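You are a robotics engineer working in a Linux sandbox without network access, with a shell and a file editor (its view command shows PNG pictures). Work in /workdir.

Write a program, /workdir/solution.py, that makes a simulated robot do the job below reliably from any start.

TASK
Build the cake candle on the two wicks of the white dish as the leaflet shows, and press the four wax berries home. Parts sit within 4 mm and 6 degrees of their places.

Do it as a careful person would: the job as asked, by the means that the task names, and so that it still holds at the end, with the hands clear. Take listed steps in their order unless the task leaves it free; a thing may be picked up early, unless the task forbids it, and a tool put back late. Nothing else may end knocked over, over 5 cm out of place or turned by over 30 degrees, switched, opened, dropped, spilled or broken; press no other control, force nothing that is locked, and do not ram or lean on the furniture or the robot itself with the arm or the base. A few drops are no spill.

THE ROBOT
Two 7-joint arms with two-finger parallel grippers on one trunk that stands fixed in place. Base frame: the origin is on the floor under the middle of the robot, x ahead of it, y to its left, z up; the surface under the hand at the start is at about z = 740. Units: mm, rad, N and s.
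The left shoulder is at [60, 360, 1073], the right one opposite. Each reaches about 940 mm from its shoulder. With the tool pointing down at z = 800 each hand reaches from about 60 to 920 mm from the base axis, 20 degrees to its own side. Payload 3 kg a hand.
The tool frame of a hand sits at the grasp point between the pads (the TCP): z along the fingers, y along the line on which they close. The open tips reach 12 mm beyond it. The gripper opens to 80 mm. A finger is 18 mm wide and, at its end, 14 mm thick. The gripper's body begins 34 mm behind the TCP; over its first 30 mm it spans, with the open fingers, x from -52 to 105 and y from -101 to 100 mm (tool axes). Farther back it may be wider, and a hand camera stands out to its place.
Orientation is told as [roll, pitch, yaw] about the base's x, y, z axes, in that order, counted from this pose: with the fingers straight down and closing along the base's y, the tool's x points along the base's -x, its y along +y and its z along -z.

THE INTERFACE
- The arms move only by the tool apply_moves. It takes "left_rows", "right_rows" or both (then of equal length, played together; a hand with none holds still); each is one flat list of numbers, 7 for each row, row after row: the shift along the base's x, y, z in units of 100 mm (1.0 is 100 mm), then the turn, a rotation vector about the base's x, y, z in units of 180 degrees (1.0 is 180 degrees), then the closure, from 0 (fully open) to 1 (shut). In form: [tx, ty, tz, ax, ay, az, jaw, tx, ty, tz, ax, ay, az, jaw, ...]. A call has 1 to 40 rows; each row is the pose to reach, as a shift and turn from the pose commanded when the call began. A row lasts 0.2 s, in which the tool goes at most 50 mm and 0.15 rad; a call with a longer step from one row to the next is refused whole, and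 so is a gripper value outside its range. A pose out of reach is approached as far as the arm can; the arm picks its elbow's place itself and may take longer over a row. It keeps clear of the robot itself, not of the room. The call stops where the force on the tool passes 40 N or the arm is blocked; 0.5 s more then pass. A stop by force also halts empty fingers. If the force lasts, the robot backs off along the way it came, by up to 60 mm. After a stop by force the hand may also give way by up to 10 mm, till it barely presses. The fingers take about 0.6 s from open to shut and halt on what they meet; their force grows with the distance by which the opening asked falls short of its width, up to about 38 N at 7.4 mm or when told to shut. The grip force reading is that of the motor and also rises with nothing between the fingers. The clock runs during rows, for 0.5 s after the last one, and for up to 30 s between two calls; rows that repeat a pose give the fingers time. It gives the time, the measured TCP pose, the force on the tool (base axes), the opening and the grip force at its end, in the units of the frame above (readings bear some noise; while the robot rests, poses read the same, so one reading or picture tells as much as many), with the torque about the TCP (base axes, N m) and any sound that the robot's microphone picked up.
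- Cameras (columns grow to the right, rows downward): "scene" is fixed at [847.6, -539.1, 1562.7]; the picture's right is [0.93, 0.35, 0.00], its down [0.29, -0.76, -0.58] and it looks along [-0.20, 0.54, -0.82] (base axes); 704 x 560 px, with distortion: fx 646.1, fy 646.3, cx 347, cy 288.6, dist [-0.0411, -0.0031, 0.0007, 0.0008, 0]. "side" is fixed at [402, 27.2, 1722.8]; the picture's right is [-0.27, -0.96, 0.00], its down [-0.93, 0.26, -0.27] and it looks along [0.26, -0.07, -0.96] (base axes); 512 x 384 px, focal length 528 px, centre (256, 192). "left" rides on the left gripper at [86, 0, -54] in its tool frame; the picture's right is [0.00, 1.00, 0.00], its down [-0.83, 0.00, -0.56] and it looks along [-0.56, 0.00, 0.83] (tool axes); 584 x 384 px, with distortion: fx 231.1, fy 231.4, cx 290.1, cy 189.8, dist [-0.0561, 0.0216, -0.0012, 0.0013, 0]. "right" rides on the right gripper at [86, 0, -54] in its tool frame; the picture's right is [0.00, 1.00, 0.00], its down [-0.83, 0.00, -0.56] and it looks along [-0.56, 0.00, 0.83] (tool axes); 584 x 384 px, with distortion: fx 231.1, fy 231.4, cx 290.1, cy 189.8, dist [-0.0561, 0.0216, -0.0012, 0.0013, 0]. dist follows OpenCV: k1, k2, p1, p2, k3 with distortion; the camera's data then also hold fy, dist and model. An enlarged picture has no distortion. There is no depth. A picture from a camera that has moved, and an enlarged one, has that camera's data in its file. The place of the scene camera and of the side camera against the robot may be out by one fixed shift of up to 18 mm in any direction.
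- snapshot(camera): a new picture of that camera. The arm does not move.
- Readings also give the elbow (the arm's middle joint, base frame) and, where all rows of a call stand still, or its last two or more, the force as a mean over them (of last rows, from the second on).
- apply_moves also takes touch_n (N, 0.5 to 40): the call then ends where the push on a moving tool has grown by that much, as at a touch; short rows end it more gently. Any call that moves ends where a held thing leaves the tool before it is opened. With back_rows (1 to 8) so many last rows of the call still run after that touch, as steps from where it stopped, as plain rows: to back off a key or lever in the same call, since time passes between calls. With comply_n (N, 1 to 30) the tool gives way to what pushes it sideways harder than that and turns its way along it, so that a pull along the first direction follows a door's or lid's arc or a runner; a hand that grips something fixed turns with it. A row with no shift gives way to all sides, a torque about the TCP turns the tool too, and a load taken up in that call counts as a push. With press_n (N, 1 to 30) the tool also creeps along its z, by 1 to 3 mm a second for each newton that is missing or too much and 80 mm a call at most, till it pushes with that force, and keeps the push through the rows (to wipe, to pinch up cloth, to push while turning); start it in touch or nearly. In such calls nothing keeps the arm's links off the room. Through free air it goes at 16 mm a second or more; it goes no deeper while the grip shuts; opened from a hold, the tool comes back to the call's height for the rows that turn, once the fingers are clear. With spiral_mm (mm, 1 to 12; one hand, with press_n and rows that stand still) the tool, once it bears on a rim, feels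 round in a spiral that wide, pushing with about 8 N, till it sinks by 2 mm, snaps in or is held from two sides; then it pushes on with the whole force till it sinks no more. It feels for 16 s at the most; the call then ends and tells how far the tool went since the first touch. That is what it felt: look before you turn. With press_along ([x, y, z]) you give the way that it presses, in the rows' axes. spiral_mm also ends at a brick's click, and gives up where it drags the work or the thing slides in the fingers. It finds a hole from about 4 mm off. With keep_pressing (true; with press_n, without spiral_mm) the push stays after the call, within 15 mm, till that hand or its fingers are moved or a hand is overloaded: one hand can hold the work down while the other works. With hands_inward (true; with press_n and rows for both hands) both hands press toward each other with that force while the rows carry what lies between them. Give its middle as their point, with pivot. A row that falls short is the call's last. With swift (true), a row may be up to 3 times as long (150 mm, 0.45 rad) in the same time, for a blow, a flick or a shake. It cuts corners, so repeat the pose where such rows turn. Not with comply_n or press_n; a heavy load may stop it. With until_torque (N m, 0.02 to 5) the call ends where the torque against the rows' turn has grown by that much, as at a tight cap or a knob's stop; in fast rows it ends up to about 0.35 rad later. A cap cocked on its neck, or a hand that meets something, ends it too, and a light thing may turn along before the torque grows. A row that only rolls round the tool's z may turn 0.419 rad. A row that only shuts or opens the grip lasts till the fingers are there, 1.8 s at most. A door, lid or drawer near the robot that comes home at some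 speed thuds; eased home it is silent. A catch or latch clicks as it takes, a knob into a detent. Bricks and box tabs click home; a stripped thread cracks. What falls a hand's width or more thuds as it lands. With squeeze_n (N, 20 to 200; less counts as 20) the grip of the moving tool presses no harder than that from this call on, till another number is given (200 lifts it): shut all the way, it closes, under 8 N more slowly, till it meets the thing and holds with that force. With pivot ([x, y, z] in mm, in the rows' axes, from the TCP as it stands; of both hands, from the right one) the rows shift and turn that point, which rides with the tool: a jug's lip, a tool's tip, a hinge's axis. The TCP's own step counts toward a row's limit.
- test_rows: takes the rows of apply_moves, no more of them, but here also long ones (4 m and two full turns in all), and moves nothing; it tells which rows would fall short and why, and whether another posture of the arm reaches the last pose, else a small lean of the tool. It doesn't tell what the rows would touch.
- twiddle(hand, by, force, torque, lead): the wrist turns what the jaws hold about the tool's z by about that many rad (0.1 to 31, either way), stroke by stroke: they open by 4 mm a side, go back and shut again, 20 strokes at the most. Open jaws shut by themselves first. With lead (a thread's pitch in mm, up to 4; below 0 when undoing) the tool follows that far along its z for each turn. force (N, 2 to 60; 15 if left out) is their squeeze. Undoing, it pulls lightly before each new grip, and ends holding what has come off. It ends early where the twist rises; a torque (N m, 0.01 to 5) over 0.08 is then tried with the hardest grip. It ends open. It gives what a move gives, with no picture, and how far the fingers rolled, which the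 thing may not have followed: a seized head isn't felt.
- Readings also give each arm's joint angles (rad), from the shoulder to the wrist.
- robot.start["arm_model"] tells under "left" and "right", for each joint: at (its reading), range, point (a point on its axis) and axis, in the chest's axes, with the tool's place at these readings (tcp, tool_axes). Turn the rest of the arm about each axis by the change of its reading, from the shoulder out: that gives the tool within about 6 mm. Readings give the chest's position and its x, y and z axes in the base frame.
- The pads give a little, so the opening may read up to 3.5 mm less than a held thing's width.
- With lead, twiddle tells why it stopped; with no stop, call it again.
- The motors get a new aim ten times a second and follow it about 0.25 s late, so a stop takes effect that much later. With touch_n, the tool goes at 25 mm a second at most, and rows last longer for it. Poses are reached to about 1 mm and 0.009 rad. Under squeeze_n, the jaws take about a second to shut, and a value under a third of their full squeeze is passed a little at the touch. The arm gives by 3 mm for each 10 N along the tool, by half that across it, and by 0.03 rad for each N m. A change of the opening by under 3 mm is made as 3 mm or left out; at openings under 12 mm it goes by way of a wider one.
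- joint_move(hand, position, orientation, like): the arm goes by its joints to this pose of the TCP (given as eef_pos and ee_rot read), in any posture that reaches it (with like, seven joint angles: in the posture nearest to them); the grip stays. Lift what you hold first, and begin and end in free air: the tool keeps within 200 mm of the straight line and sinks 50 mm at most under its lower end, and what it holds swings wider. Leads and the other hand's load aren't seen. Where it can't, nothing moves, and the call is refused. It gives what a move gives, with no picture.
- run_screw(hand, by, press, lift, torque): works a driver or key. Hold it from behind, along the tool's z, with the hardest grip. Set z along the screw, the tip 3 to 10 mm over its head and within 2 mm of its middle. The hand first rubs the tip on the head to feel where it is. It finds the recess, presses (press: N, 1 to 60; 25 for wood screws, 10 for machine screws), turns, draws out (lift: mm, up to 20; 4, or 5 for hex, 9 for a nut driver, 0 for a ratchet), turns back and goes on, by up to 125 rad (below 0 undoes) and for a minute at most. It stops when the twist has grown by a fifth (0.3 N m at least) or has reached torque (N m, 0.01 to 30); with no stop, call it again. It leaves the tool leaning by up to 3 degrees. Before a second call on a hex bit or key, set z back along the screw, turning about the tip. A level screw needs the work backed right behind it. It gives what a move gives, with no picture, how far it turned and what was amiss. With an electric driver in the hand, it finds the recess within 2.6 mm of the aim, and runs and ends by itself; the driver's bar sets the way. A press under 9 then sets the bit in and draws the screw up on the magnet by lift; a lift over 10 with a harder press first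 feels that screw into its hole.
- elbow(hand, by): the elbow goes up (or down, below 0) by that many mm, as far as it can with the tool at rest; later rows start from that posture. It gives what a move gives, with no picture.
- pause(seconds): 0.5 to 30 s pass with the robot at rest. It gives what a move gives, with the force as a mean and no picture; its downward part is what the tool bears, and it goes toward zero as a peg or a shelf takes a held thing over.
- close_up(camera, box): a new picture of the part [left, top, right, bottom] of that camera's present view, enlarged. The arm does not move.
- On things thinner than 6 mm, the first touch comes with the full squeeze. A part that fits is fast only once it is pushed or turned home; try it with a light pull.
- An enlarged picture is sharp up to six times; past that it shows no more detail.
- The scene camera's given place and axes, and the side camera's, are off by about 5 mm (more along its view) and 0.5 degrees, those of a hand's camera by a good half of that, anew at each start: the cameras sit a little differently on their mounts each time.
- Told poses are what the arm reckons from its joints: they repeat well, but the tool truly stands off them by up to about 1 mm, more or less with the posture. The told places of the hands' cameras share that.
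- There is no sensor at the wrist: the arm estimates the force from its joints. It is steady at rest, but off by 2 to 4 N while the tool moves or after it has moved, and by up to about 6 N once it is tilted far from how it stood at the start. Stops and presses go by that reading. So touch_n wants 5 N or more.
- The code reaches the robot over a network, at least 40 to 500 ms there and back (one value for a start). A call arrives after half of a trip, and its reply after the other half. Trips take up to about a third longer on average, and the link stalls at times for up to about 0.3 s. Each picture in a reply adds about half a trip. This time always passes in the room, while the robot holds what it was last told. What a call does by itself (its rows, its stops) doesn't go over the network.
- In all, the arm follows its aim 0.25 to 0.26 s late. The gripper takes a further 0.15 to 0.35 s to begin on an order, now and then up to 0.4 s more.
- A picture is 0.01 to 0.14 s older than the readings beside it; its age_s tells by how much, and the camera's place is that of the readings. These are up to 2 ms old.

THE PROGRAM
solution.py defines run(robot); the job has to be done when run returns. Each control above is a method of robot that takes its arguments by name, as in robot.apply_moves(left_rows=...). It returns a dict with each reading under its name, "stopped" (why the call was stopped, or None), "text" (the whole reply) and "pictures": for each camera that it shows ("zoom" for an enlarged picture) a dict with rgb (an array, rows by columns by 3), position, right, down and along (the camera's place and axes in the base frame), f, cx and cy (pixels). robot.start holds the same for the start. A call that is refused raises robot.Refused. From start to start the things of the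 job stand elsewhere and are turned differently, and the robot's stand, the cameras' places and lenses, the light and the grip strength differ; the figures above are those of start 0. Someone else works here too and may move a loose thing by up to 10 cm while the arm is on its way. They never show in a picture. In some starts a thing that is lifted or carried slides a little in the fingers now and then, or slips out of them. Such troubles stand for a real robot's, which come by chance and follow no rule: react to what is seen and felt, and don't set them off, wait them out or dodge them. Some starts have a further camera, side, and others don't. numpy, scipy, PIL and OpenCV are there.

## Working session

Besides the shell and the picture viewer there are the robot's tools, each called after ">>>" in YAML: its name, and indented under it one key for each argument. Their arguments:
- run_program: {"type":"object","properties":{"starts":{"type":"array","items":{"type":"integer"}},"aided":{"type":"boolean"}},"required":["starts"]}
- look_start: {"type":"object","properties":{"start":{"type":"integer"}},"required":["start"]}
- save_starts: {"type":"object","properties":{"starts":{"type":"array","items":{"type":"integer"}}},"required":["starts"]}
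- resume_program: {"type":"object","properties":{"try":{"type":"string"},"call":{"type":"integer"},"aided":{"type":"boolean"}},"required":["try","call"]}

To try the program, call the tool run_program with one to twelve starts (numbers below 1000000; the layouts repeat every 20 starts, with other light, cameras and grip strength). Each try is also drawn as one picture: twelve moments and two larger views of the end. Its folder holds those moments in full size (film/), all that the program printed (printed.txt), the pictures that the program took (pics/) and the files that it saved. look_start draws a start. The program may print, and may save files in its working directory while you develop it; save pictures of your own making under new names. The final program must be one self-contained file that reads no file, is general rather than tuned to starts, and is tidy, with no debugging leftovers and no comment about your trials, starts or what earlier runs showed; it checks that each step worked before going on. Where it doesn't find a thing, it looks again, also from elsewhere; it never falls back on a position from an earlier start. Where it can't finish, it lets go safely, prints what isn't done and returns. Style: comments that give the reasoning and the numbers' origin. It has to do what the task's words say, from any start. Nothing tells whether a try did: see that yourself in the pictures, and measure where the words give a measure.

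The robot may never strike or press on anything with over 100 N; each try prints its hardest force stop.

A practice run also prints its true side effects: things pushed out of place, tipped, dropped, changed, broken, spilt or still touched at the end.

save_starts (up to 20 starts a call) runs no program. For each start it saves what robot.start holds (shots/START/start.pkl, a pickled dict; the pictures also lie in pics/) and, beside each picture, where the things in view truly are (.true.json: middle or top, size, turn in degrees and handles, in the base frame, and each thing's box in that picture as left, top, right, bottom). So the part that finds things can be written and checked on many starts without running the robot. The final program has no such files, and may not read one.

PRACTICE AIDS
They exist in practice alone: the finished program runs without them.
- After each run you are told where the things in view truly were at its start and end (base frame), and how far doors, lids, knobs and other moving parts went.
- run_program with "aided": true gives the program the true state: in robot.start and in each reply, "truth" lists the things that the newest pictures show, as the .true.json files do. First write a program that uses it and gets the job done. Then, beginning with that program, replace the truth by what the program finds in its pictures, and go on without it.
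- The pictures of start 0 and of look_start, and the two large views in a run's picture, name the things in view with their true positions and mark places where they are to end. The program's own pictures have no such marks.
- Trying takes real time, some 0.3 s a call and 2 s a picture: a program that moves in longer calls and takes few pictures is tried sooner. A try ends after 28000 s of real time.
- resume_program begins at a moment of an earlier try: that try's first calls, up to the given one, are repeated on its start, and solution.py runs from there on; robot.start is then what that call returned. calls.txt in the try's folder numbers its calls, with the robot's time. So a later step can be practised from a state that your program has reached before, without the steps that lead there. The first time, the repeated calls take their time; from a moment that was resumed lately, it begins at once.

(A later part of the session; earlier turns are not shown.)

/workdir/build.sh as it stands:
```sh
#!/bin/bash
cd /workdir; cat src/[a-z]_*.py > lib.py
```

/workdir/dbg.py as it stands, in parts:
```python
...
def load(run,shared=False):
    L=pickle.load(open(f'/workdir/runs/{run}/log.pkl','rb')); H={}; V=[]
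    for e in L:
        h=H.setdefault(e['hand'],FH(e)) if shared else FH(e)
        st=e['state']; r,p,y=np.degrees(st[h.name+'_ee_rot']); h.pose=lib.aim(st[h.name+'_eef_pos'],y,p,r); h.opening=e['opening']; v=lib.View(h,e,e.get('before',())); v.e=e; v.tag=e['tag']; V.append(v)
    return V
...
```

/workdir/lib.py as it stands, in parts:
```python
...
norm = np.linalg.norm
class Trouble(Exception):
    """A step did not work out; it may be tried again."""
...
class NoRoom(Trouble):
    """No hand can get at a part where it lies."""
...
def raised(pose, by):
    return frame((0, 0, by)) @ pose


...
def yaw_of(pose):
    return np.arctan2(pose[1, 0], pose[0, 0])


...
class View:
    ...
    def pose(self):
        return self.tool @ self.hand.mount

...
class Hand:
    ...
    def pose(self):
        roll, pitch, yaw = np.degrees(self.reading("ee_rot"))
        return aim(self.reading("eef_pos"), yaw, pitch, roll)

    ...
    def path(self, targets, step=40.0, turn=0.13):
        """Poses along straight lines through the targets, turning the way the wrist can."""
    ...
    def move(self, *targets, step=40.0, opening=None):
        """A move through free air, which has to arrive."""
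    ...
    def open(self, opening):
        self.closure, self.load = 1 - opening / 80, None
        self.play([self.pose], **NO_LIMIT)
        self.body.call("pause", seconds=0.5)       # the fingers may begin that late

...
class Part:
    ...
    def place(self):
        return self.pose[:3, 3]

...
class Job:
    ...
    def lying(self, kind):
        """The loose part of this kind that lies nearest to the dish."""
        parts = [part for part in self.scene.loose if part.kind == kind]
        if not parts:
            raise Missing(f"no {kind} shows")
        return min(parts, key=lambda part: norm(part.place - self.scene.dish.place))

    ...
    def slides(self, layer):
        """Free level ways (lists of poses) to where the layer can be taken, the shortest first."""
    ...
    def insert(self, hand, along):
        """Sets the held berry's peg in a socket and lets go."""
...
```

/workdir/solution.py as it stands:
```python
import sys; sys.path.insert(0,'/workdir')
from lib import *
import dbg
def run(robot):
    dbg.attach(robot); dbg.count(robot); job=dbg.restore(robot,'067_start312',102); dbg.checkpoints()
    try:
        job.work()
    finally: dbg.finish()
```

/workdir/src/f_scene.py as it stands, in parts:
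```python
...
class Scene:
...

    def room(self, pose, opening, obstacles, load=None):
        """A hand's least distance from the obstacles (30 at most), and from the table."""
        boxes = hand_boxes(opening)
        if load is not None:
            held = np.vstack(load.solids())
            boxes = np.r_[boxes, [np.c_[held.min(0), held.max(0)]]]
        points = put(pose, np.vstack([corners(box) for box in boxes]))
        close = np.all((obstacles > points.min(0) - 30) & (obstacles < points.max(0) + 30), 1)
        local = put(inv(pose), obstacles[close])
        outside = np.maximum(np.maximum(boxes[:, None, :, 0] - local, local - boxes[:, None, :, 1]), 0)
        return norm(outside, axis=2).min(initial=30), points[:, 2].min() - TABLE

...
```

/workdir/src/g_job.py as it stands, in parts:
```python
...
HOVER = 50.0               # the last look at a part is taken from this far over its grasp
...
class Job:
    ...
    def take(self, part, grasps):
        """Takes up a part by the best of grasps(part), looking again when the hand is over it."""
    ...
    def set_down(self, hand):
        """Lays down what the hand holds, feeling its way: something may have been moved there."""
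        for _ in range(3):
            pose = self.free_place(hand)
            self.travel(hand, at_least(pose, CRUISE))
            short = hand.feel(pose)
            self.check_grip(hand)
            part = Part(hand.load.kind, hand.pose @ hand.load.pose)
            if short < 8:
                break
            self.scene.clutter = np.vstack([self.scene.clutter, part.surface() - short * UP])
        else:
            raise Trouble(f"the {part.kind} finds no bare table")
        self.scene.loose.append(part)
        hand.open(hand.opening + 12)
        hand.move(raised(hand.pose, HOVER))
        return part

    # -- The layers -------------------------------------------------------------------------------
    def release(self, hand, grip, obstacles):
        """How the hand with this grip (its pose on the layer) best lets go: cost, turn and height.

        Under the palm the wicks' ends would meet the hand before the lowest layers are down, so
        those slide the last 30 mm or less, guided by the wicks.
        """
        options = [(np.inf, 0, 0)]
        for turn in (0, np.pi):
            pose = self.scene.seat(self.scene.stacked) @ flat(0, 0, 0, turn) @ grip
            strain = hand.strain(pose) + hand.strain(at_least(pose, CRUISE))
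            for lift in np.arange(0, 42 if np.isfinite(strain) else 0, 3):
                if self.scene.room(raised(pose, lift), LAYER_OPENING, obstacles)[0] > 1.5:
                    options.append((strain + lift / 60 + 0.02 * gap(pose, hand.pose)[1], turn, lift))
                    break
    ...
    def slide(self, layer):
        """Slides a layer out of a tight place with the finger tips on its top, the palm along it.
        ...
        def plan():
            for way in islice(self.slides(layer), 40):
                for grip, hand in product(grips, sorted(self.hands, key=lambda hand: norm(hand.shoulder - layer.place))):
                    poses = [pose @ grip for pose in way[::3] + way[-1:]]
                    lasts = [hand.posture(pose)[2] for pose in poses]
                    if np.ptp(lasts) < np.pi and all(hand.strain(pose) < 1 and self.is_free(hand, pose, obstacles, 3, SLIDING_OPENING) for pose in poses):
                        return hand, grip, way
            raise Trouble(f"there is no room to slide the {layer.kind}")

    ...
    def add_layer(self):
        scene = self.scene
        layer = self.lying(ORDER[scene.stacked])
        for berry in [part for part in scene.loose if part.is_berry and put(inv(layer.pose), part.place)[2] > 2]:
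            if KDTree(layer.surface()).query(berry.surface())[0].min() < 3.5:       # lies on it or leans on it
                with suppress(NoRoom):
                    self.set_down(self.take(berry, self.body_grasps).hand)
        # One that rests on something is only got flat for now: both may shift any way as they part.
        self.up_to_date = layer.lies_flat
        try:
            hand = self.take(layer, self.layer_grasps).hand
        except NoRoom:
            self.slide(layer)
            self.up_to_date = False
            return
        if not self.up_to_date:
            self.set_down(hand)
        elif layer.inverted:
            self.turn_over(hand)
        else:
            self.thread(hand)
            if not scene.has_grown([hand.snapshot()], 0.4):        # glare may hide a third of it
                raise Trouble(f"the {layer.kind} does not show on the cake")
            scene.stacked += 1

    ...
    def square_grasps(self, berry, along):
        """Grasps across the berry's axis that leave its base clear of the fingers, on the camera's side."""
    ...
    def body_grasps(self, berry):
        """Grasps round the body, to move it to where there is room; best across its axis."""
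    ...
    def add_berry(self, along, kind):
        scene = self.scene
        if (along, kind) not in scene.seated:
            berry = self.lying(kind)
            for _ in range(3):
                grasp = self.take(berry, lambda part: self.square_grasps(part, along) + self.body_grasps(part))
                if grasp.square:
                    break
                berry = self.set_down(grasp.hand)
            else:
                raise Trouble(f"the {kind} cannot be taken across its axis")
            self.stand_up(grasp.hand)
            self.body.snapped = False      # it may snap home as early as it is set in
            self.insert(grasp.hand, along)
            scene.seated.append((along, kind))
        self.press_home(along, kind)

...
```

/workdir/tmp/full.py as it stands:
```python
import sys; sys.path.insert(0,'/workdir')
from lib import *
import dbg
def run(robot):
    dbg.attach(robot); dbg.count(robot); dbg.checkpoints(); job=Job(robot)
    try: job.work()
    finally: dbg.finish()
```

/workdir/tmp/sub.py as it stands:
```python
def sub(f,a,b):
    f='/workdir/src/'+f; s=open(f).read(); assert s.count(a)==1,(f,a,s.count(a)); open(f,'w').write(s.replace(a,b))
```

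```bash
cd /workdir; cat runs/069_start312/notes.txt | head -60; cat dbg.py; ls runs/069_start312 runs/069_start312/film | head -50
```

```text
-1 c102 >> add_layer
-1 c102 TROUBLE there is no room to slide the cream
4 c116 untwist left [-0.12 -0.35 -0.02 2.50 -0.01 0.99 -0.13] None
9 c128 untwist right [-0.29 -0.35 0.14 2.50 0.06 0.99 -0.19] None
9 c128 leaflet 912.0 -0.01 87.0
9 c128 slab dish 1.23 [699.0 54.0]
9 c128 slab cream 1.38 [537.0 -63.0]
9 c128 slab pink 1.45 [471.0 -210.0]
9 c128 slab cream 1.27 [621.0 69.0]
9 c128 slab yellow 1.46 [546.0 234.0]
9 c128 slab green 1.46 [828.0 -135.0]
9 c128 layer cream 1 [535.1 -62.9 742.0] [-0.76 0.65 -0.01] [-0.02 -0.02 1.00] 0.98 True
9 c128 layer pink 1 [469.7 -210.8 740.1] [0.73 0.68 0.00] [-0.00 -0.00 1.00] 0.99 True
9 c128 layer cream 1 [623.4 68.5 746.1] [-0.00 1.00 0.02] [-0.14 -0.02 0.99] 1.00 False
9 c128 layer yellow 1 [546.4 234.1 739.8] [1.00 0.02 0.00] [-0.00 0.01 1.00] 1.00 True
9 c128 layer green 1 [829.0 -135.9 740.0] [0.70 0.71 -0.00] [0.00 -0.00 1.00] 1.00 True
9 c128 face cream 0.04
9 c128 >> add_layer
9 c128 TROUBLE there is no room to slide the cream
19 c152 leaflet 912.0 -0.01 87.0
19 c152 slab dish 1.20 [699.0 54.0]
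19 c152 slab cream 1.36 [537.0 -63.0]
19 c152 slab pink 1.45 [471.0 -210.0]
19 c152 slab cream 1.27 [621.0 69.0]
19 c152 slab yellow 1.46 [549.0 234.0]
19 c152 slab green 1.46 [828.0 -135.0]
19 c152 layer cream 1 [534.8 -63.2 741.3] [-0.76 0.65 -0.01] [-0.02 -0.02 1.00] 0.98 True
19 c152 layer pink 1 [469.5 -211.1 739.4] [0.73 0.68 0.01] [-0.01 -0.00 1.00] 1.00 True
19 c152 layer cream 1 [623.5 68.4 745.4] [-0.00 1.00 0.02] [-0.15 -0.02 0.99] 1.00 False
19 c152 layer yellow 1 [546.6 234.5 739.7] [1.00 0.02 -0.00] [0.00 -0.01 1.00] 1.00 True
19 c152 layer green 1 [829.4 -136.2 739.9] [0.70 0.71 -0.00] [-0.00 0.00 1.00] 1.00 True
19 c152 face cream 0.04
19 c152 >> add_layer
19 c152 TROUBLE there is no room to slide the cream
29 c177 untwist right [-0.29 -0.35 0.14 2.50 0.06 0.99 -0.18] None
29 c177 leaflet 912.0 0.00 87.0
29 c177 slab dish 1.22 [699.0 54.0]
29 c177 slab cream 1.37 [537.0 -63.0]
29 c177 slab pink 1.46 [471.0 -210.0]
29 c177 slab cream 1.27 [621.0 69.0]
29 c177 slab yellow 1.46 [549.0 234.0]
29 c177 slab green 1.46 [828.0 -135.0]
29 c177 layer cream 1 [534.9 -63.0 741.9] [-0.76 0.65 -0.01] [-0.02 -0.01 1.00] 0.98 True
29 c177 layer pink 1 [469.7 -211.0 739.7] [0.73 0.68 0.01] [-0.00 -0.01 1.00] 0.99 True
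29 c177 layer cream 1 [623.6 68.3 745.7] [-0.00 1.00 0.02] [-0.14 -0.02 0.99] 1.00 False
29 c177 layer yellow 1 [546.6 234.3 739.7] [1.00 0.02 -0.00] [0.00 -0.01 1.00] 1.00 True
29 c177 layer green 1 [828.9 -136.3 740.3] [0.70 0.71 -0.00] [0.00 0.00 1.00] 0.99 True
29 c177 face cream 0.05
29 c177 >> add_layer
29 c177 TROUBLE there is no room to slide the cream
34 c191 untwist left [-0.12 -0.35 -0.02 2.50 -0.00 0.99 -0.14] None
39 c202 leaflet 912.0 -0.01 87.0
39 c202 slab dish 1.22 [699.0 54.0]
39 c202 slab cream 1.38 [537.0 -63.0]
39 c202 slab pink 1.44 [471.0 -210.0]
39 c202 slab cream 1.27 [621.0 69.0]
39 c202 slab yellow 1.46 [549.0 234.0]
39 c202 slab green 1.46 [828.0 -135.0]
39 c202 layer cream 1 [535.0 -63.2 741.7] [-0.76 0.65 -0.01] [-0.03 -0.03 1.00] 0.99 True
39 c202 layer pink 1 [469.7 -211.0 739.8] [0.73 0.68 0.01] [-0.00 -0.01 1.00] 1.00 True
"development only: records every view and call"
import pickle, numpy as np, time
import lib
LOG=[]; CALLS=[]
def attach(robot):
    oi=lib.View.__init__
    def init(s,hand,picture,before=()):
        oi(s,hand,picture,before); s.n=len(LOG)
        st=hand.body.state
        LOG.append(dict(picture,before=before,tools={h.name:p for h,p in s.tools.items()},tag=TAG[0],hand=hand.name,opening=s.opening,told=hand.told_mount,mount=hand.mount,wood=hand.wood,t=st['t'],state={k:v for k,v in st.items() if k.startswith(('left_','right_'))}))
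    lib.View.__init__=init
TAG=['']
def save(): pickle.dump(LOG,open('log.pkl','wb'))
class FH:
    def __init__(s,e): s.name=e['hand']; s.told_mount=e['told']; s.mount=e['mount']; s.wood=e['wood']; s.opening=e['opening']; s.side=1 if s.name=='left' else -1; s.body=type('B',(),{'hands':[]})
def load(run,shared=False):
    L=pickle.load(open(f'/workdir/runs/{run}/log.pkl','rb')); H={}; V=[]
    for e in L:
        h=H.setdefault(e['hand'],FH(e)) if shared else FH(e)
        st=e['state']; r,p,y=np.degrees(st[h.name+'_ee_rot']); h.pose=lib.aim(st[h.name+'_eef_pos'],y,p,r); h.opening=e['opening']; v=lib.View(h,e,e.get('before',())); v.e=e; v.tag=e['tag']; V.append(v)
    return V
def fmt(x):
    if isinstance(x,(tuple,list,np.ndarray)) and np.ndim(x)>0: return '['+' '.join(fmt(y) for y in x)+']'
    if isinstance(x,(float,np.floating,np.ndarray)): return f'{float(x):.2f}' if abs(x)<10 else f'{float(x):.1f}'
    return str(x)
NOTES=[]
def note(*a):
    NOTES.append(f'{len(LOG)-1} c{NC[0]} '+' '.join(fmt(x) for x in a))
NC=[0]
lib.note=note
def count(robot):
    for n in('apply_moves','snapshot','close_up','test_rows','pause','joint_move','elbow'):
        def wrap(f,n=n):
            def g(*a,**k):
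                NC[0]+=1; r=f(*a,**k)
                t=r.get('text','') if isinstance(r,dict) else ''
                if n=='apply_moves' and r.get('stopped') and 'as much as was asked' not in r['stopped']: note('STOP',r['stopped'][:160],r['left_eef_pos'],r['right_eef_pos'])
                if 'sound' in t or 'heard' in t or 'click' in t or 'thud' in t: note('SOUND',[l for l in t.split('\n') if any(w in l for w in('sound','heard','click','thud'))])
                if n=='test_rows' and 'in reach' not in t or 'fall short' in t and 'eef' not in t: note('CANNOT',t[:300].replace('\n',' | '))
                return r
            return g
        setattr(robot,n,wrap(getattr(robot,n)))
def finish():
    save(); open('notes.txt','w').write('\n'.join(NOTES)+'\n')
def checkpoints(names=('add_layer','add_berry','stand_up','insert','press_home','thread')):
    "saves the job's state as each step begins"
    for n in names:
        def wrap(f,n):
            def g(job,*a,**k):
                r=job.body.robot; job.body.robot=None
                st=job.body.state; job.body.state={k:v for k,v in st.items() if k!='pictures'}
                pickle.dump(job,open(f'state_{NC[0]}.pkl','wb')); job.body.robot=r; job.body.state=st
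                note('>>',n,*[getattr(x,'name',x) for x in a])
                return f(job,*a,**k)
            return g
        setattr(lib.Job,n,wrap(getattr(lib.Job,n),n))
def restore(robot,run,call):
    job=pickle.load(open(f'/workdir/runs/{run}/state_{call}.pkl','rb')); job.body.robot=robot; NC[0]=call
    for h in job.hands:
        if not hasattr(h,'first_angles'): h.first_angles=np.array([0.2,-0.1,0.08,2.2,0,1,0.3])
    return job
_r=restore
def restore(robot,run,call):
    job=_r(robot,run,call)
    if not hasattr(job.scene,'blocks'): job.scene.blocks=[]
    return job
runs/069_start312:
calls.txt
film
film.png
log.pkl
notes.txt
pics
printed.txt
solution.py
state_102.pkl
state_128.pkl
state_152.pkl
state_177.pkl
state_202.pkl
state_227.pkl
state_251.pkl
state_277.pkl

runs/069_start312/film:
00_0s.png
01_27s.png
02_70s.png
03_88s.png
04_112s.png
05_143s.png
06_185s.png
07_231s.png
08_298s.png
09_356s.png
10_444s.png
11_548s.png
```

View /workdir/runs/069_start312/film.png

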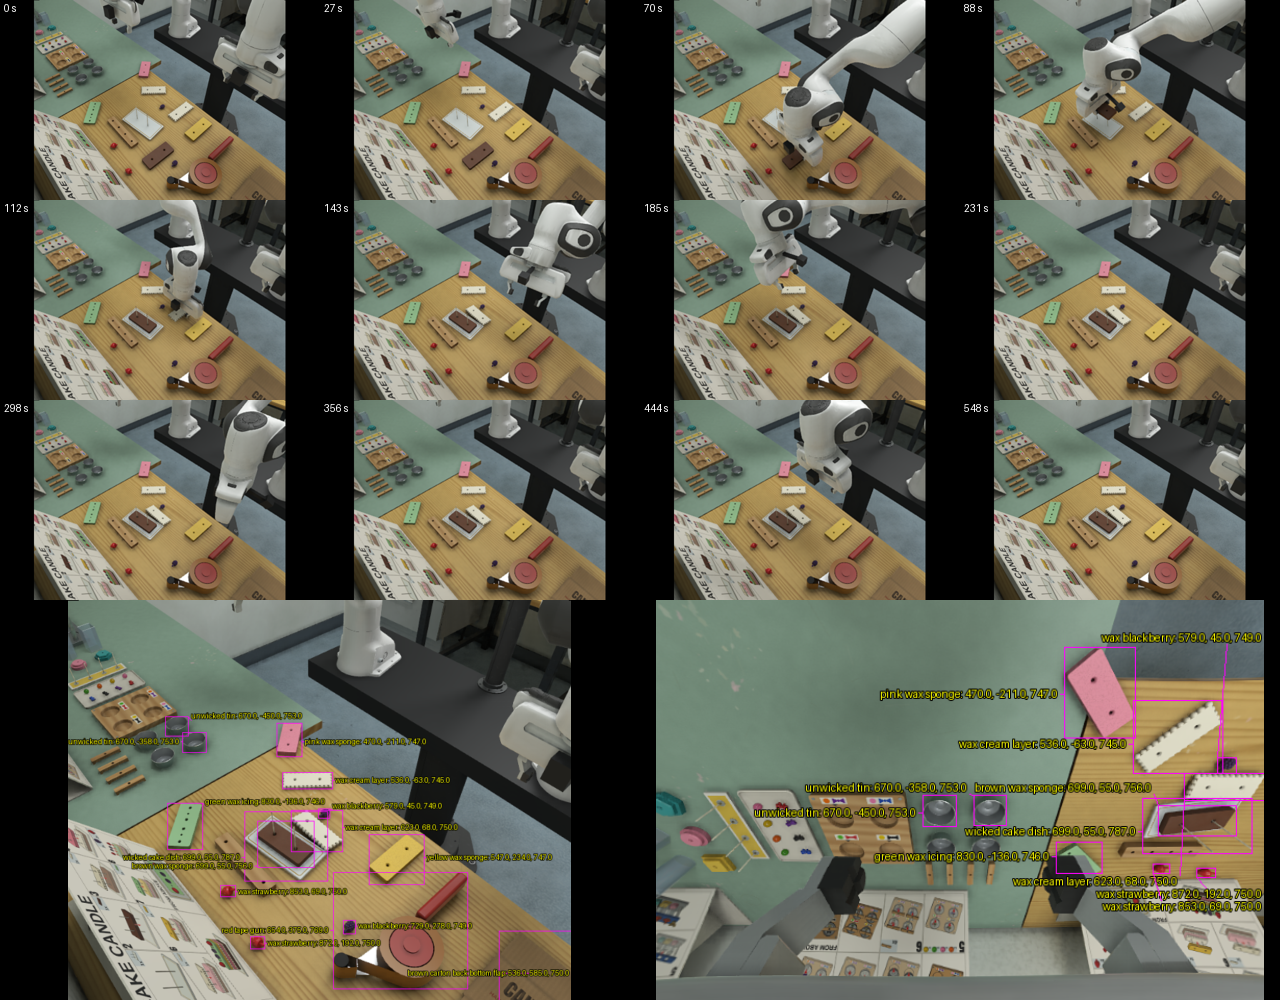

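```bash
cd /workdir; cat > tmp/t_sl312.py <<'E'
import sys,pickle,time; sys.path.insert(0,'/workdir')
from lib import *
import dbg
job=pickle.load(open('runs/069_start312/state_128.pkl','rb'))
scene=job.scene
layer=job.lying('cream'); print(layer.place, [(p.kind,p.place.round()) for p in scene.loose])
t=time.time()
ways=list(islice(job.slides(layer),40)); print(len(ways),time.time()-t)
for w in ways[:40]: print((w[-1][:3,3]-layer.place).round(), np.degrees(yaw_of(w[-1])-yaw_of(layer.pose)).round())
obstacles=scene.obstacles(layer)
near=obstacles[norm(obstacles-layer.place,axis=1)<130]
import matplotlib
E
python tmp/t_sl312.py
```

```text
[623.38851795  68.45850961 746.05263646] [('cream', array([535., -63., 740.])), ('pink', array([ 470., -211.,  740.])), ('cream', array([623.,  68., 746.])), ('yellow', array([546., 234., 740.])), ('green', array([ 829., -136.,  740.])), ('blackberry', array([575.,  46., 749.])), ('blackberry', array([727., 278., 750.])), ('strawberry', array([853.,  68., 750.])), ('strawberry', array([871., 191., 750.]))]
0 2.22623348236084Traceback (most recent call last):
  File "/workdir/tmp/t_sl312.py", line 12, in <module>
    import matplotlib
ModuleNotFoundError: No module named 'matplotlib'
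```

```bash
cd /workdir; cp -r src tmp/src_v10; python - <<'E'
import sys; sys.path.insert(0,'tmp')
from sub import sub
sub('f_scene.py','''    def room(self, pose, opening, obstacles, load=None):''','''    def neighbours(self, part, within):
        """The loose parts that come this close to a part, the nearest first."""
        surface = KDTree(part.surface())
        gaps = {other: surface.query(other.surface())[0].min() for other in self.loose if other is not part}
        return sorted((other for other in gaps if gaps[other] < within), key=gaps.get)

    def room(self, pose, opening, obstacles, load=None):''')
sub('g_job.py','''        hand.move(raised(hand.pose, HOVER))
        return part
''','''        hand.move(raised(hand.pose, HOVER))
        return part

    def move_away(self, part):
        self.set_down(self.take(part, self.body_grasps if part.is_berry else self.layer_grasps).hand)

    def make_room(self, part):
        """Slides a hemmed-in layer free, or else takes away a neighbour that may be in a finger's way."""
        self.up_to_date = False
        if not part.is_berry:
            with suppress(NoRoom):
                return self.slide(part)
        for other in self.scene.neighbours(part, 60):
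            with suppress(NoRoom):
                return self.move_away(other)
        raise NoRoom(f"there is no room to take the {part.kind}")
''')
sub('g_job.py','''            raise Trouble(f"there is no room to slide the {layer.kind}")''','''            raise NoRoom(f"there is no room to slide the {layer.kind}")''')
sub('g_job.py','''        for berry in [part for part in scene.loose if part.is_berry and put(inv(layer.pose), part.place)[2] > 2]:
            if KDTree(layer.surface()).query(berry.surface())[0].min() < 3.5:       # lies on it or leans on it
                with suppress(NoRoom):
                    self.set_down(self.take(berry, self.body_grasps).hand)
''','''        for other in scene.neighbours(layer, 3.5):
            if other.is_berry and put(inv(layer.pose), other.place)[2] > 2:       # lies on it or leans on it
                with suppress(NoRoom):
                    self.move_away(other)
''')
sub('g_job.py','''            self.slide(layer)
            self.up_to_date = False
            return
''','''            self.make_room(layer)
            return
''')
sub('g_job.py','''                grasp = self.take(berry, lambda part: self.square_grasps(part, along) + self.body_grasps(part))
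''','''                try:
                    grasp = self.take(berry, lambda part: self.square_grasps(part, along) + self.body_grasps(part))
                except NoRoom:
                    self.make_room(berry)
                    return
''')
E
./res.sh 067_start312 102
```

```text
(no output)
```

>>> resume_program:
  try: "067_start312"
  call: 102

```text
start 312: the program ran to its end; ended at 1135 s after 703 calls; force stops 0; side effects: none; picture: runs/070_start312/film.png
truly, at the start (base frame, mm): wicked cake dish middle [699.0, 55.0, 787.0], turned -81.0 degrees; brown wax sponge middle [750.0, 212.0, 747.0], turned -1.0 degrees; wax cream layer middle [536.0, -63.0, 745.0], turned -40.0 degrees; pink wax sponge middle [470.0, -211.0, 747.0], turned -137.0 degrees; wax cream layer middle [531.0, 118.0, 745.0], turned 1.0 degrees; yellow wax sponge middle [547.0, 234.0, 747.0], turned 1.0 degrees; green wax icing middle [830.0, -136.0, 746.0], turned 46.0 degrees; wax strawberry middle [872.0, 192.0, 750.0], turned -3.0 degrees; wax blackberry middle [729.0, 278.0, 749.0], turned 7.0 degrees; wax blackberry middle [579.0, 45.0, 749.0], turned -5.0 degrees; wax strawberry middle [853.0, 69.0, 750.0], turned 9.0 degrees; red tape gun middle [654.0, 375.0, 769.0], turned 0.0 degrees; brown carton right bottom flap middle [540.0, 555.0, 744.0], turned to -0.0 degrees (shut 90.0, open 0.0); brown carton right wall middle [620.0, 555.0, 744.0], turned to 2.0 degrees (shut 90.0, open 0.0); unwicked tin middle [670.0, -358.0, 753.0], turned -90.0 degrees; brown carton back bottom flap middle [536.0, 585.0, 750.0], turned to 0.0 degrees (shut 90.0, open 0.0)
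truly, at the end (base frame, mm): wicked cake dish middle [699.0, 55.0, 787.0], turned -81.0 degrees; brown wax sponge middle [699.0, 55.0, 756.0], turned -81.0 degrees; wax cream layer middle [699.0, 54.0, 792.0], turned 99.0 degrees; pink wax sponge middle [698.0, 55.0, 780.0], turned -81.0 degrees; wax cream layer middle [700.0, 55.0, 768.0], turned 99.0 degrees; yellow wax sponge middle [699.0, 55.0, 804.0], turned -81.0 degrees; green wax icing middle [700.0, 56.0, 816.0], turned 98.0 degrees; wax strawberry middle [693.0, 103.0, 829.0], turned 54.0 degrees; wax blackberry middle [698.0, 69.0, 827.0], turned 83.0 degrees; wax blackberry middle [702.0, 43.0, 827.0], turned -167.0 degrees; wax strawberry middle [707.0, 8.0, 829.0], turned 52.0 degrees; brown carton back bottom flap middle [536.0, 585.0, 750.0], turned to 0.0 degrees (shut 90.0, open 0.0); red tape gun middle [654.0, 375.0, 769.0], turned 0.0 degrees; unwicked tin middle [670.0, -450.0, 753.0], turned -90.0 degrees; unwicked tin middle [670.0, -358.0, 753.0], turned -90.0 degrees; brown carton right wall middle [620.0, 555.0, 744.0], turned to 2.0 degrees (shut 90.0, open 0.0)
truly, parts that move: brown carton right bottom flap turns from 90 (shut) to 0 (open) degrees: -0 at the start, -0 to -0 on the way, -0 at the end; brown carton right wall turns from 90 (shut) to 0 (open) degrees: 2 at the start, 2 to 2 on the way, 2 at the end; brown carton back bottom flap turns from 90 (shut) to 0 (open) degrees: 0 at the start, 0 to 0 on the way, 0 at the end; brown carton back wall turns from 90 (shut) to 0 (open) degrees: 178 at the start, 178 to 178 on the way, 178 at the end; brown carton right top flap turns from 90 (shut) to 0 (open) degrees: -0 at the start, -0 to -0 on the way, -0 at the end; brown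 carton back top flap turns from 90 (shut) to 0 (open) degrees: 0 at the start, 0 to 0 on the way, 0 at the end
Starting afresh: the blackberry is not where it was.
The cake candle is built and its berries are home.
```

```bash
cd /workdir; grep -v -E 'slab|leaflet| layer ' runs/070_start312/notes.txt | head -60; grep -n -B12 -A14 TROUBLE runs/070_start312/notes.txt | grep -v -E 'slab|leaflet' | tail -40
```

```text
-1 c102 >> add_layer
1 c112 TROUBLE the blackberry is not where it was
6 c130 untwist left [-0.12 -0.35 -0.03 2.50 -0.01 0.98 -0.14] None
11 c142 untwist right [-0.27 -0.35 0.13 2.50 0.05 0.99 -0.17] None
11 c142 face cream 0.05
11 c142 >> add_layer
12 c147 measure cream [625.0 68.6 745.8] [1.67 0.00] 8.53 0.71
12 c149 slid [595.0 68.5 745.8] [3.06 0.01]
22 c179 face cream 0.05
22 c179 >> add_layer
23 c184 measure cream [600.4 66.4 740.0] [0.96 0.00] 0.00 0.79
23 c184 grasp left 0.65 False [600.4 66.4 756.1] [-0.00 12.0 0.00] [4.63 2.46]
23 c188 shut 49.3 27.5
23 c189 >> thread left
24 c193 hole [3.60 0.30 0.00] 17.4
24 c193 hole [-2.59 0.24 0.00] 20.2
24 c193 held [1.01 0.06 -5.01] [0.03 0.07 0.08] 0.79
24 c193 dish [699.0 55.2 740.0] [0.36 0.01] 1.00
25 c195 hole [0.03 0.25 0.00] 20.1
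25 c195 hole [-0.20 0.28 0.00] 20.6
25 c195 held [-0.17 0.00 -0.28] [0.09 0.11 0.02] 0.81
25 c195 dish [699.3 55.2 739.9] [0.35 0.00] 1.00
25 c204 thread 15 0.25 [-0.30 -1.50 1.30] [0 0] 0
26 c208 face cream 0.97
26 c208 >> add_layer
27 c213 measure pink [470.4 -210.4 740.0] [0.70 0.00] 0.00 1.00
27 c213 grasp left 0.12 False [470.4 -210.4 754.5] [0.00 0.00 0.00] [30.0 2.47]
27 c222 shut 49.6 27.9
27 c223 >> thread left
28 c227 held [-0.23 -0.31 -0.13] [-0.11 0.33 0.12] 1.00
28 c227 dish [698.5 55.2 739.9] [0.79 0.01] 0.97
28 c230 thread 6 0.32 [0.00 -0.90 1.00] [0 0] 0
29 c234 face pink 0.95
29 c234 >> add_layer
30 c239 measure cream [536.2 -62.7 740.0] [1.28 0.00] 0.00 0.77
30 c239 grasp left 0.05 False [536.2 -62.7 754.5] [0.00 0.00 0.00] [30.0 2.55]
30 c243 shut 49.3 28.3
30 c244 >> thread left
31 c248 hole [-0.30 0.63 0.00] 19.6
31 c248 hole [0.57 0.26 0.00] 18.8
31 c248 held [-0.27 -0.46 0.43] [-0.08 0.24 -0.20] 0.85
31 c248 dish [698.8 55.5 739.9] [0.38 0.00] 0.98
31 c251 thread 0 0.84 [-0.40 -0.40 2.60] [0 0] 3.14
32 c255 face cream 0.96
32 c255 >> add_layer
33 c260 measure yellow [546.4 234.1 740.0] [0.07 0.00] 0.00 1.00
33 c260 grasp left 0.03 False [546.4 234.1 754.5] [0.00 0.00 0.00] [12.5 2.51]
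33 c265 shut 49.6 28.4
33 c266 >> thread left
34 c270 held [0.56 0.18 -0.11] [0.10 -0.37 -0.04] 1.00
34 c270 dish [698.5 55.5 739.9] [0.34 0.00] 0.95
34 c275 thread 0 0.08 [0.10 -0.90 1.10] [0 0] 3.14
35 c279 face yellow 0.95
35 c279 >> add_layer
36 c287 mouths [26.2 30.2 55.8 54.8]
36 c287 measure green [828.7 -136.4 739.8] [0.59 0.00] 0.00 1.00
36 c287 grasp right 0.42 False [828.7 -136.4 755.9] [0.00 -12.0 0.00] [30.0 2.31]
36 c294 shut 49.9 27.7
36 c295 >> thread right
37 c299 held [0.39 0.14 -0.12] [-0.04 -0.18 0.07] 1.00
1--1 c102 >> add_layer
2:1 c112 TROUBLE the blackberry is not where it was
3-6 c130 untwist left [-0.12 -0.35 -0.03 2.50 -0.01 0.98 -0.14] None
4-11 c142 untwist right [-0.27 -0.35 0.13 2.50 0.05 0.99 -0.17] None
12-11 c142 layer cream 1 [534.8 -62.7 741.6] [-0.76 0.65 -0.01] [-0.02 -0.01 1.00] 0.98 True
13-11 c142 layer pink 1 [469.6 -210.9 739.4] [0.73 0.68 0.01] [-0.01 -0.01 1.00] 0.99 True
14-11 c142 layer cream 1 [623.4 68.6 745.8] [-0.00 1.00 0.02] [-0.15 -0.02 0.99] 1.00 False
15-11 c142 layer yellow 1 [546.5 234.6 740.0] [1.00 0.02 -0.00] [0.00 -0.01 1.00] 1.00 True
16-11 c142 layer green 1 [828.7 -135.9 740.3] [0.70 0.71 -0.00] [0.00 0.00 1.00] 0.99 True
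```

```bash
cd /workdir; cat tmp/sheet.py; python tmp/sheet.py runs/070_start312 3 420 "[0,1,2,3,7,12,13,14,23]"; python - <<'E'
import sys,pickle; sys.path.insert(0,'/workdir')
from lib import *
for c in (102,142,179):
    job=pickle.load(open(f'runs/070_start312/state_{c}.pkl','rb'))
    print(c,[(p.kind,p.place.round(), p.pose[:3,2].round(2)) for p in job.scene.loose if p.is_berry])
E
```

```text
import pickle,sys,cv2,numpy as np,glob
def sheet(ims,out,cols=2,w=584,h=385,tags=None):
    P=[]
    for k,i in enumerate(ims):
        s=min(w/i.shape[1],h/i.shape[0]); i=cv2.resize(i,None,fx=s,fy=s,interpolation=cv2.INTER_AREA if s<1 else cv2.INTER_CUBIC)
        o=np.zeros((h,w,3),np.uint8); i=i[:h,:w]; o[:i.shape[0],:i.shape[1]]=i
        if tags: cv2.putText(o,tags[k],(3,14),0,.5,(255,255,0),1)
        P.append(o)
    while len(P)%cols: P.append(P[0]*0)
    cv2.imwrite(out,np.vstack([np.hstack(P[k:k+cols]) for k in range(0,len(P),cols)])[:,:,::-1])
if __name__=='__main__':
    L=pickle.load(open(sys.argv[1]+'/log.pkl','rb')); cols=int(sys.argv[2]); w=int(sys.argv[3])
    idx=eval(sys.argv[4]) if len(sys.argv)>4 else range(len(L))
    sheet([L[i]['rgb'] for i in idx],'/workdir/tmp/s.png',cols,w,int(w*385/584),[f"{i} {L[i]['tag']}" for i in idx])
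102 [('blackberry', array([576.,  46., 749.]), array([-0.99,  0.09,  0.04])), ('blackberry', array([727., 278., 750.]), array([ 0.84,  0.21, -0.5 ])), ('strawberry', array([854.,  68., 750.]), array([ 0.71, -0.51, -0.49])), ('strawberry', array([873., 191., 750.]), array([ 0.27, -0.9 , -0.35]))]
142 [('blackberry', array([519., 119., 750.]), array([-0.28,  0.91,  0.32])), ('blackberry', array([726., 278., 749.]), array([-0.98, -0.17,  0.14])), ('strawberry', array([852.,  69., 751.]), array([-0.84,  0.22,  0.49])), ('strawberry', array([872., 191., 750.]), array([ 0.25, -0.9 , -0.35]))]
179 [('blackberry', array([519., 119., 750.]), array([-0.33,  0.94,  0.09])), ('blackberry', array([726., 278., 749.]), array([-0.98, -0.17,  0.13])), ('strawberry', array([852.,  68., 755.]), array([-0.47,  0.2 ,  0.86])), ('strawberry', array([872., 190., 750.]), array([ 0.27, -0.9 , -0.35]))]
```

View /workdir/tmp/s.png

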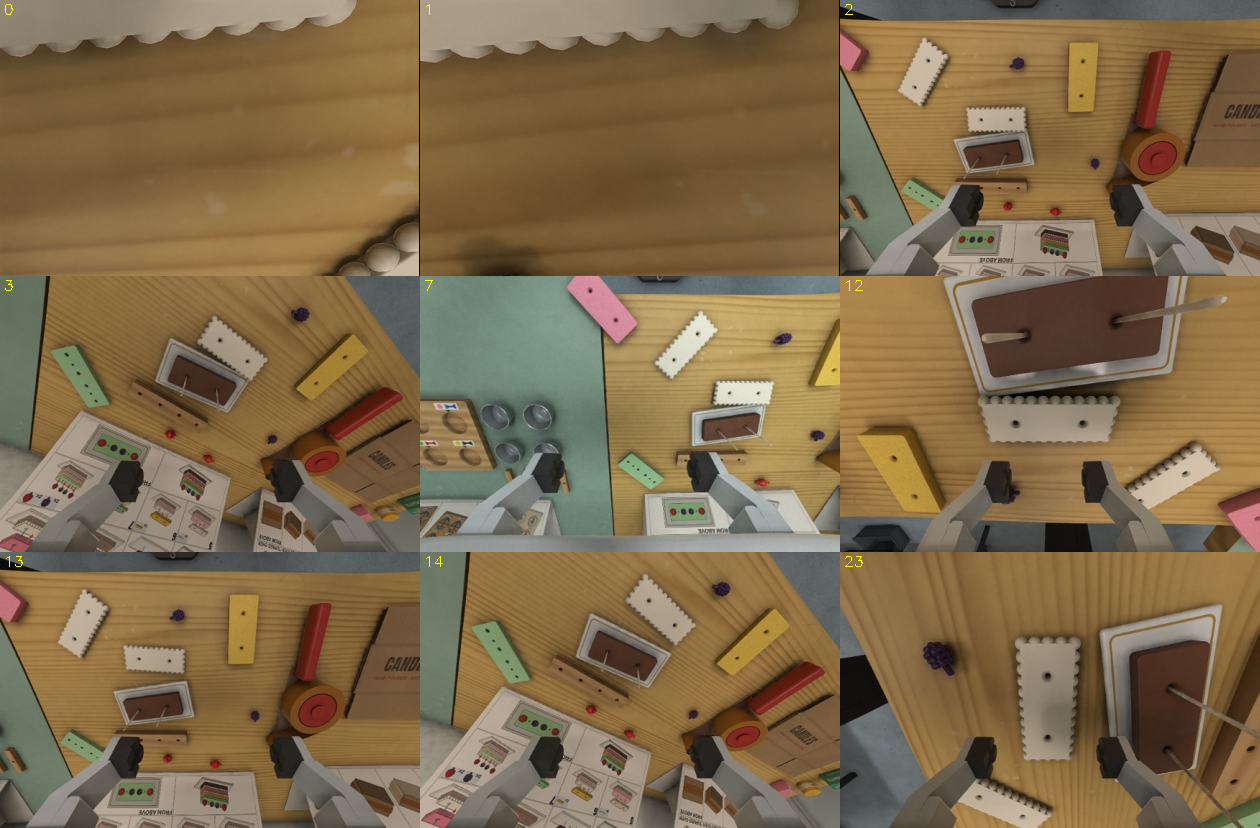

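```bash
cd /workdir; ./build.sh; cp tmp/full.py solution.py; df -h /workdir | tail -1; du -sh runs
```

```text
/dev/vda        252G   26G   56G  32% /
23G	runs
```

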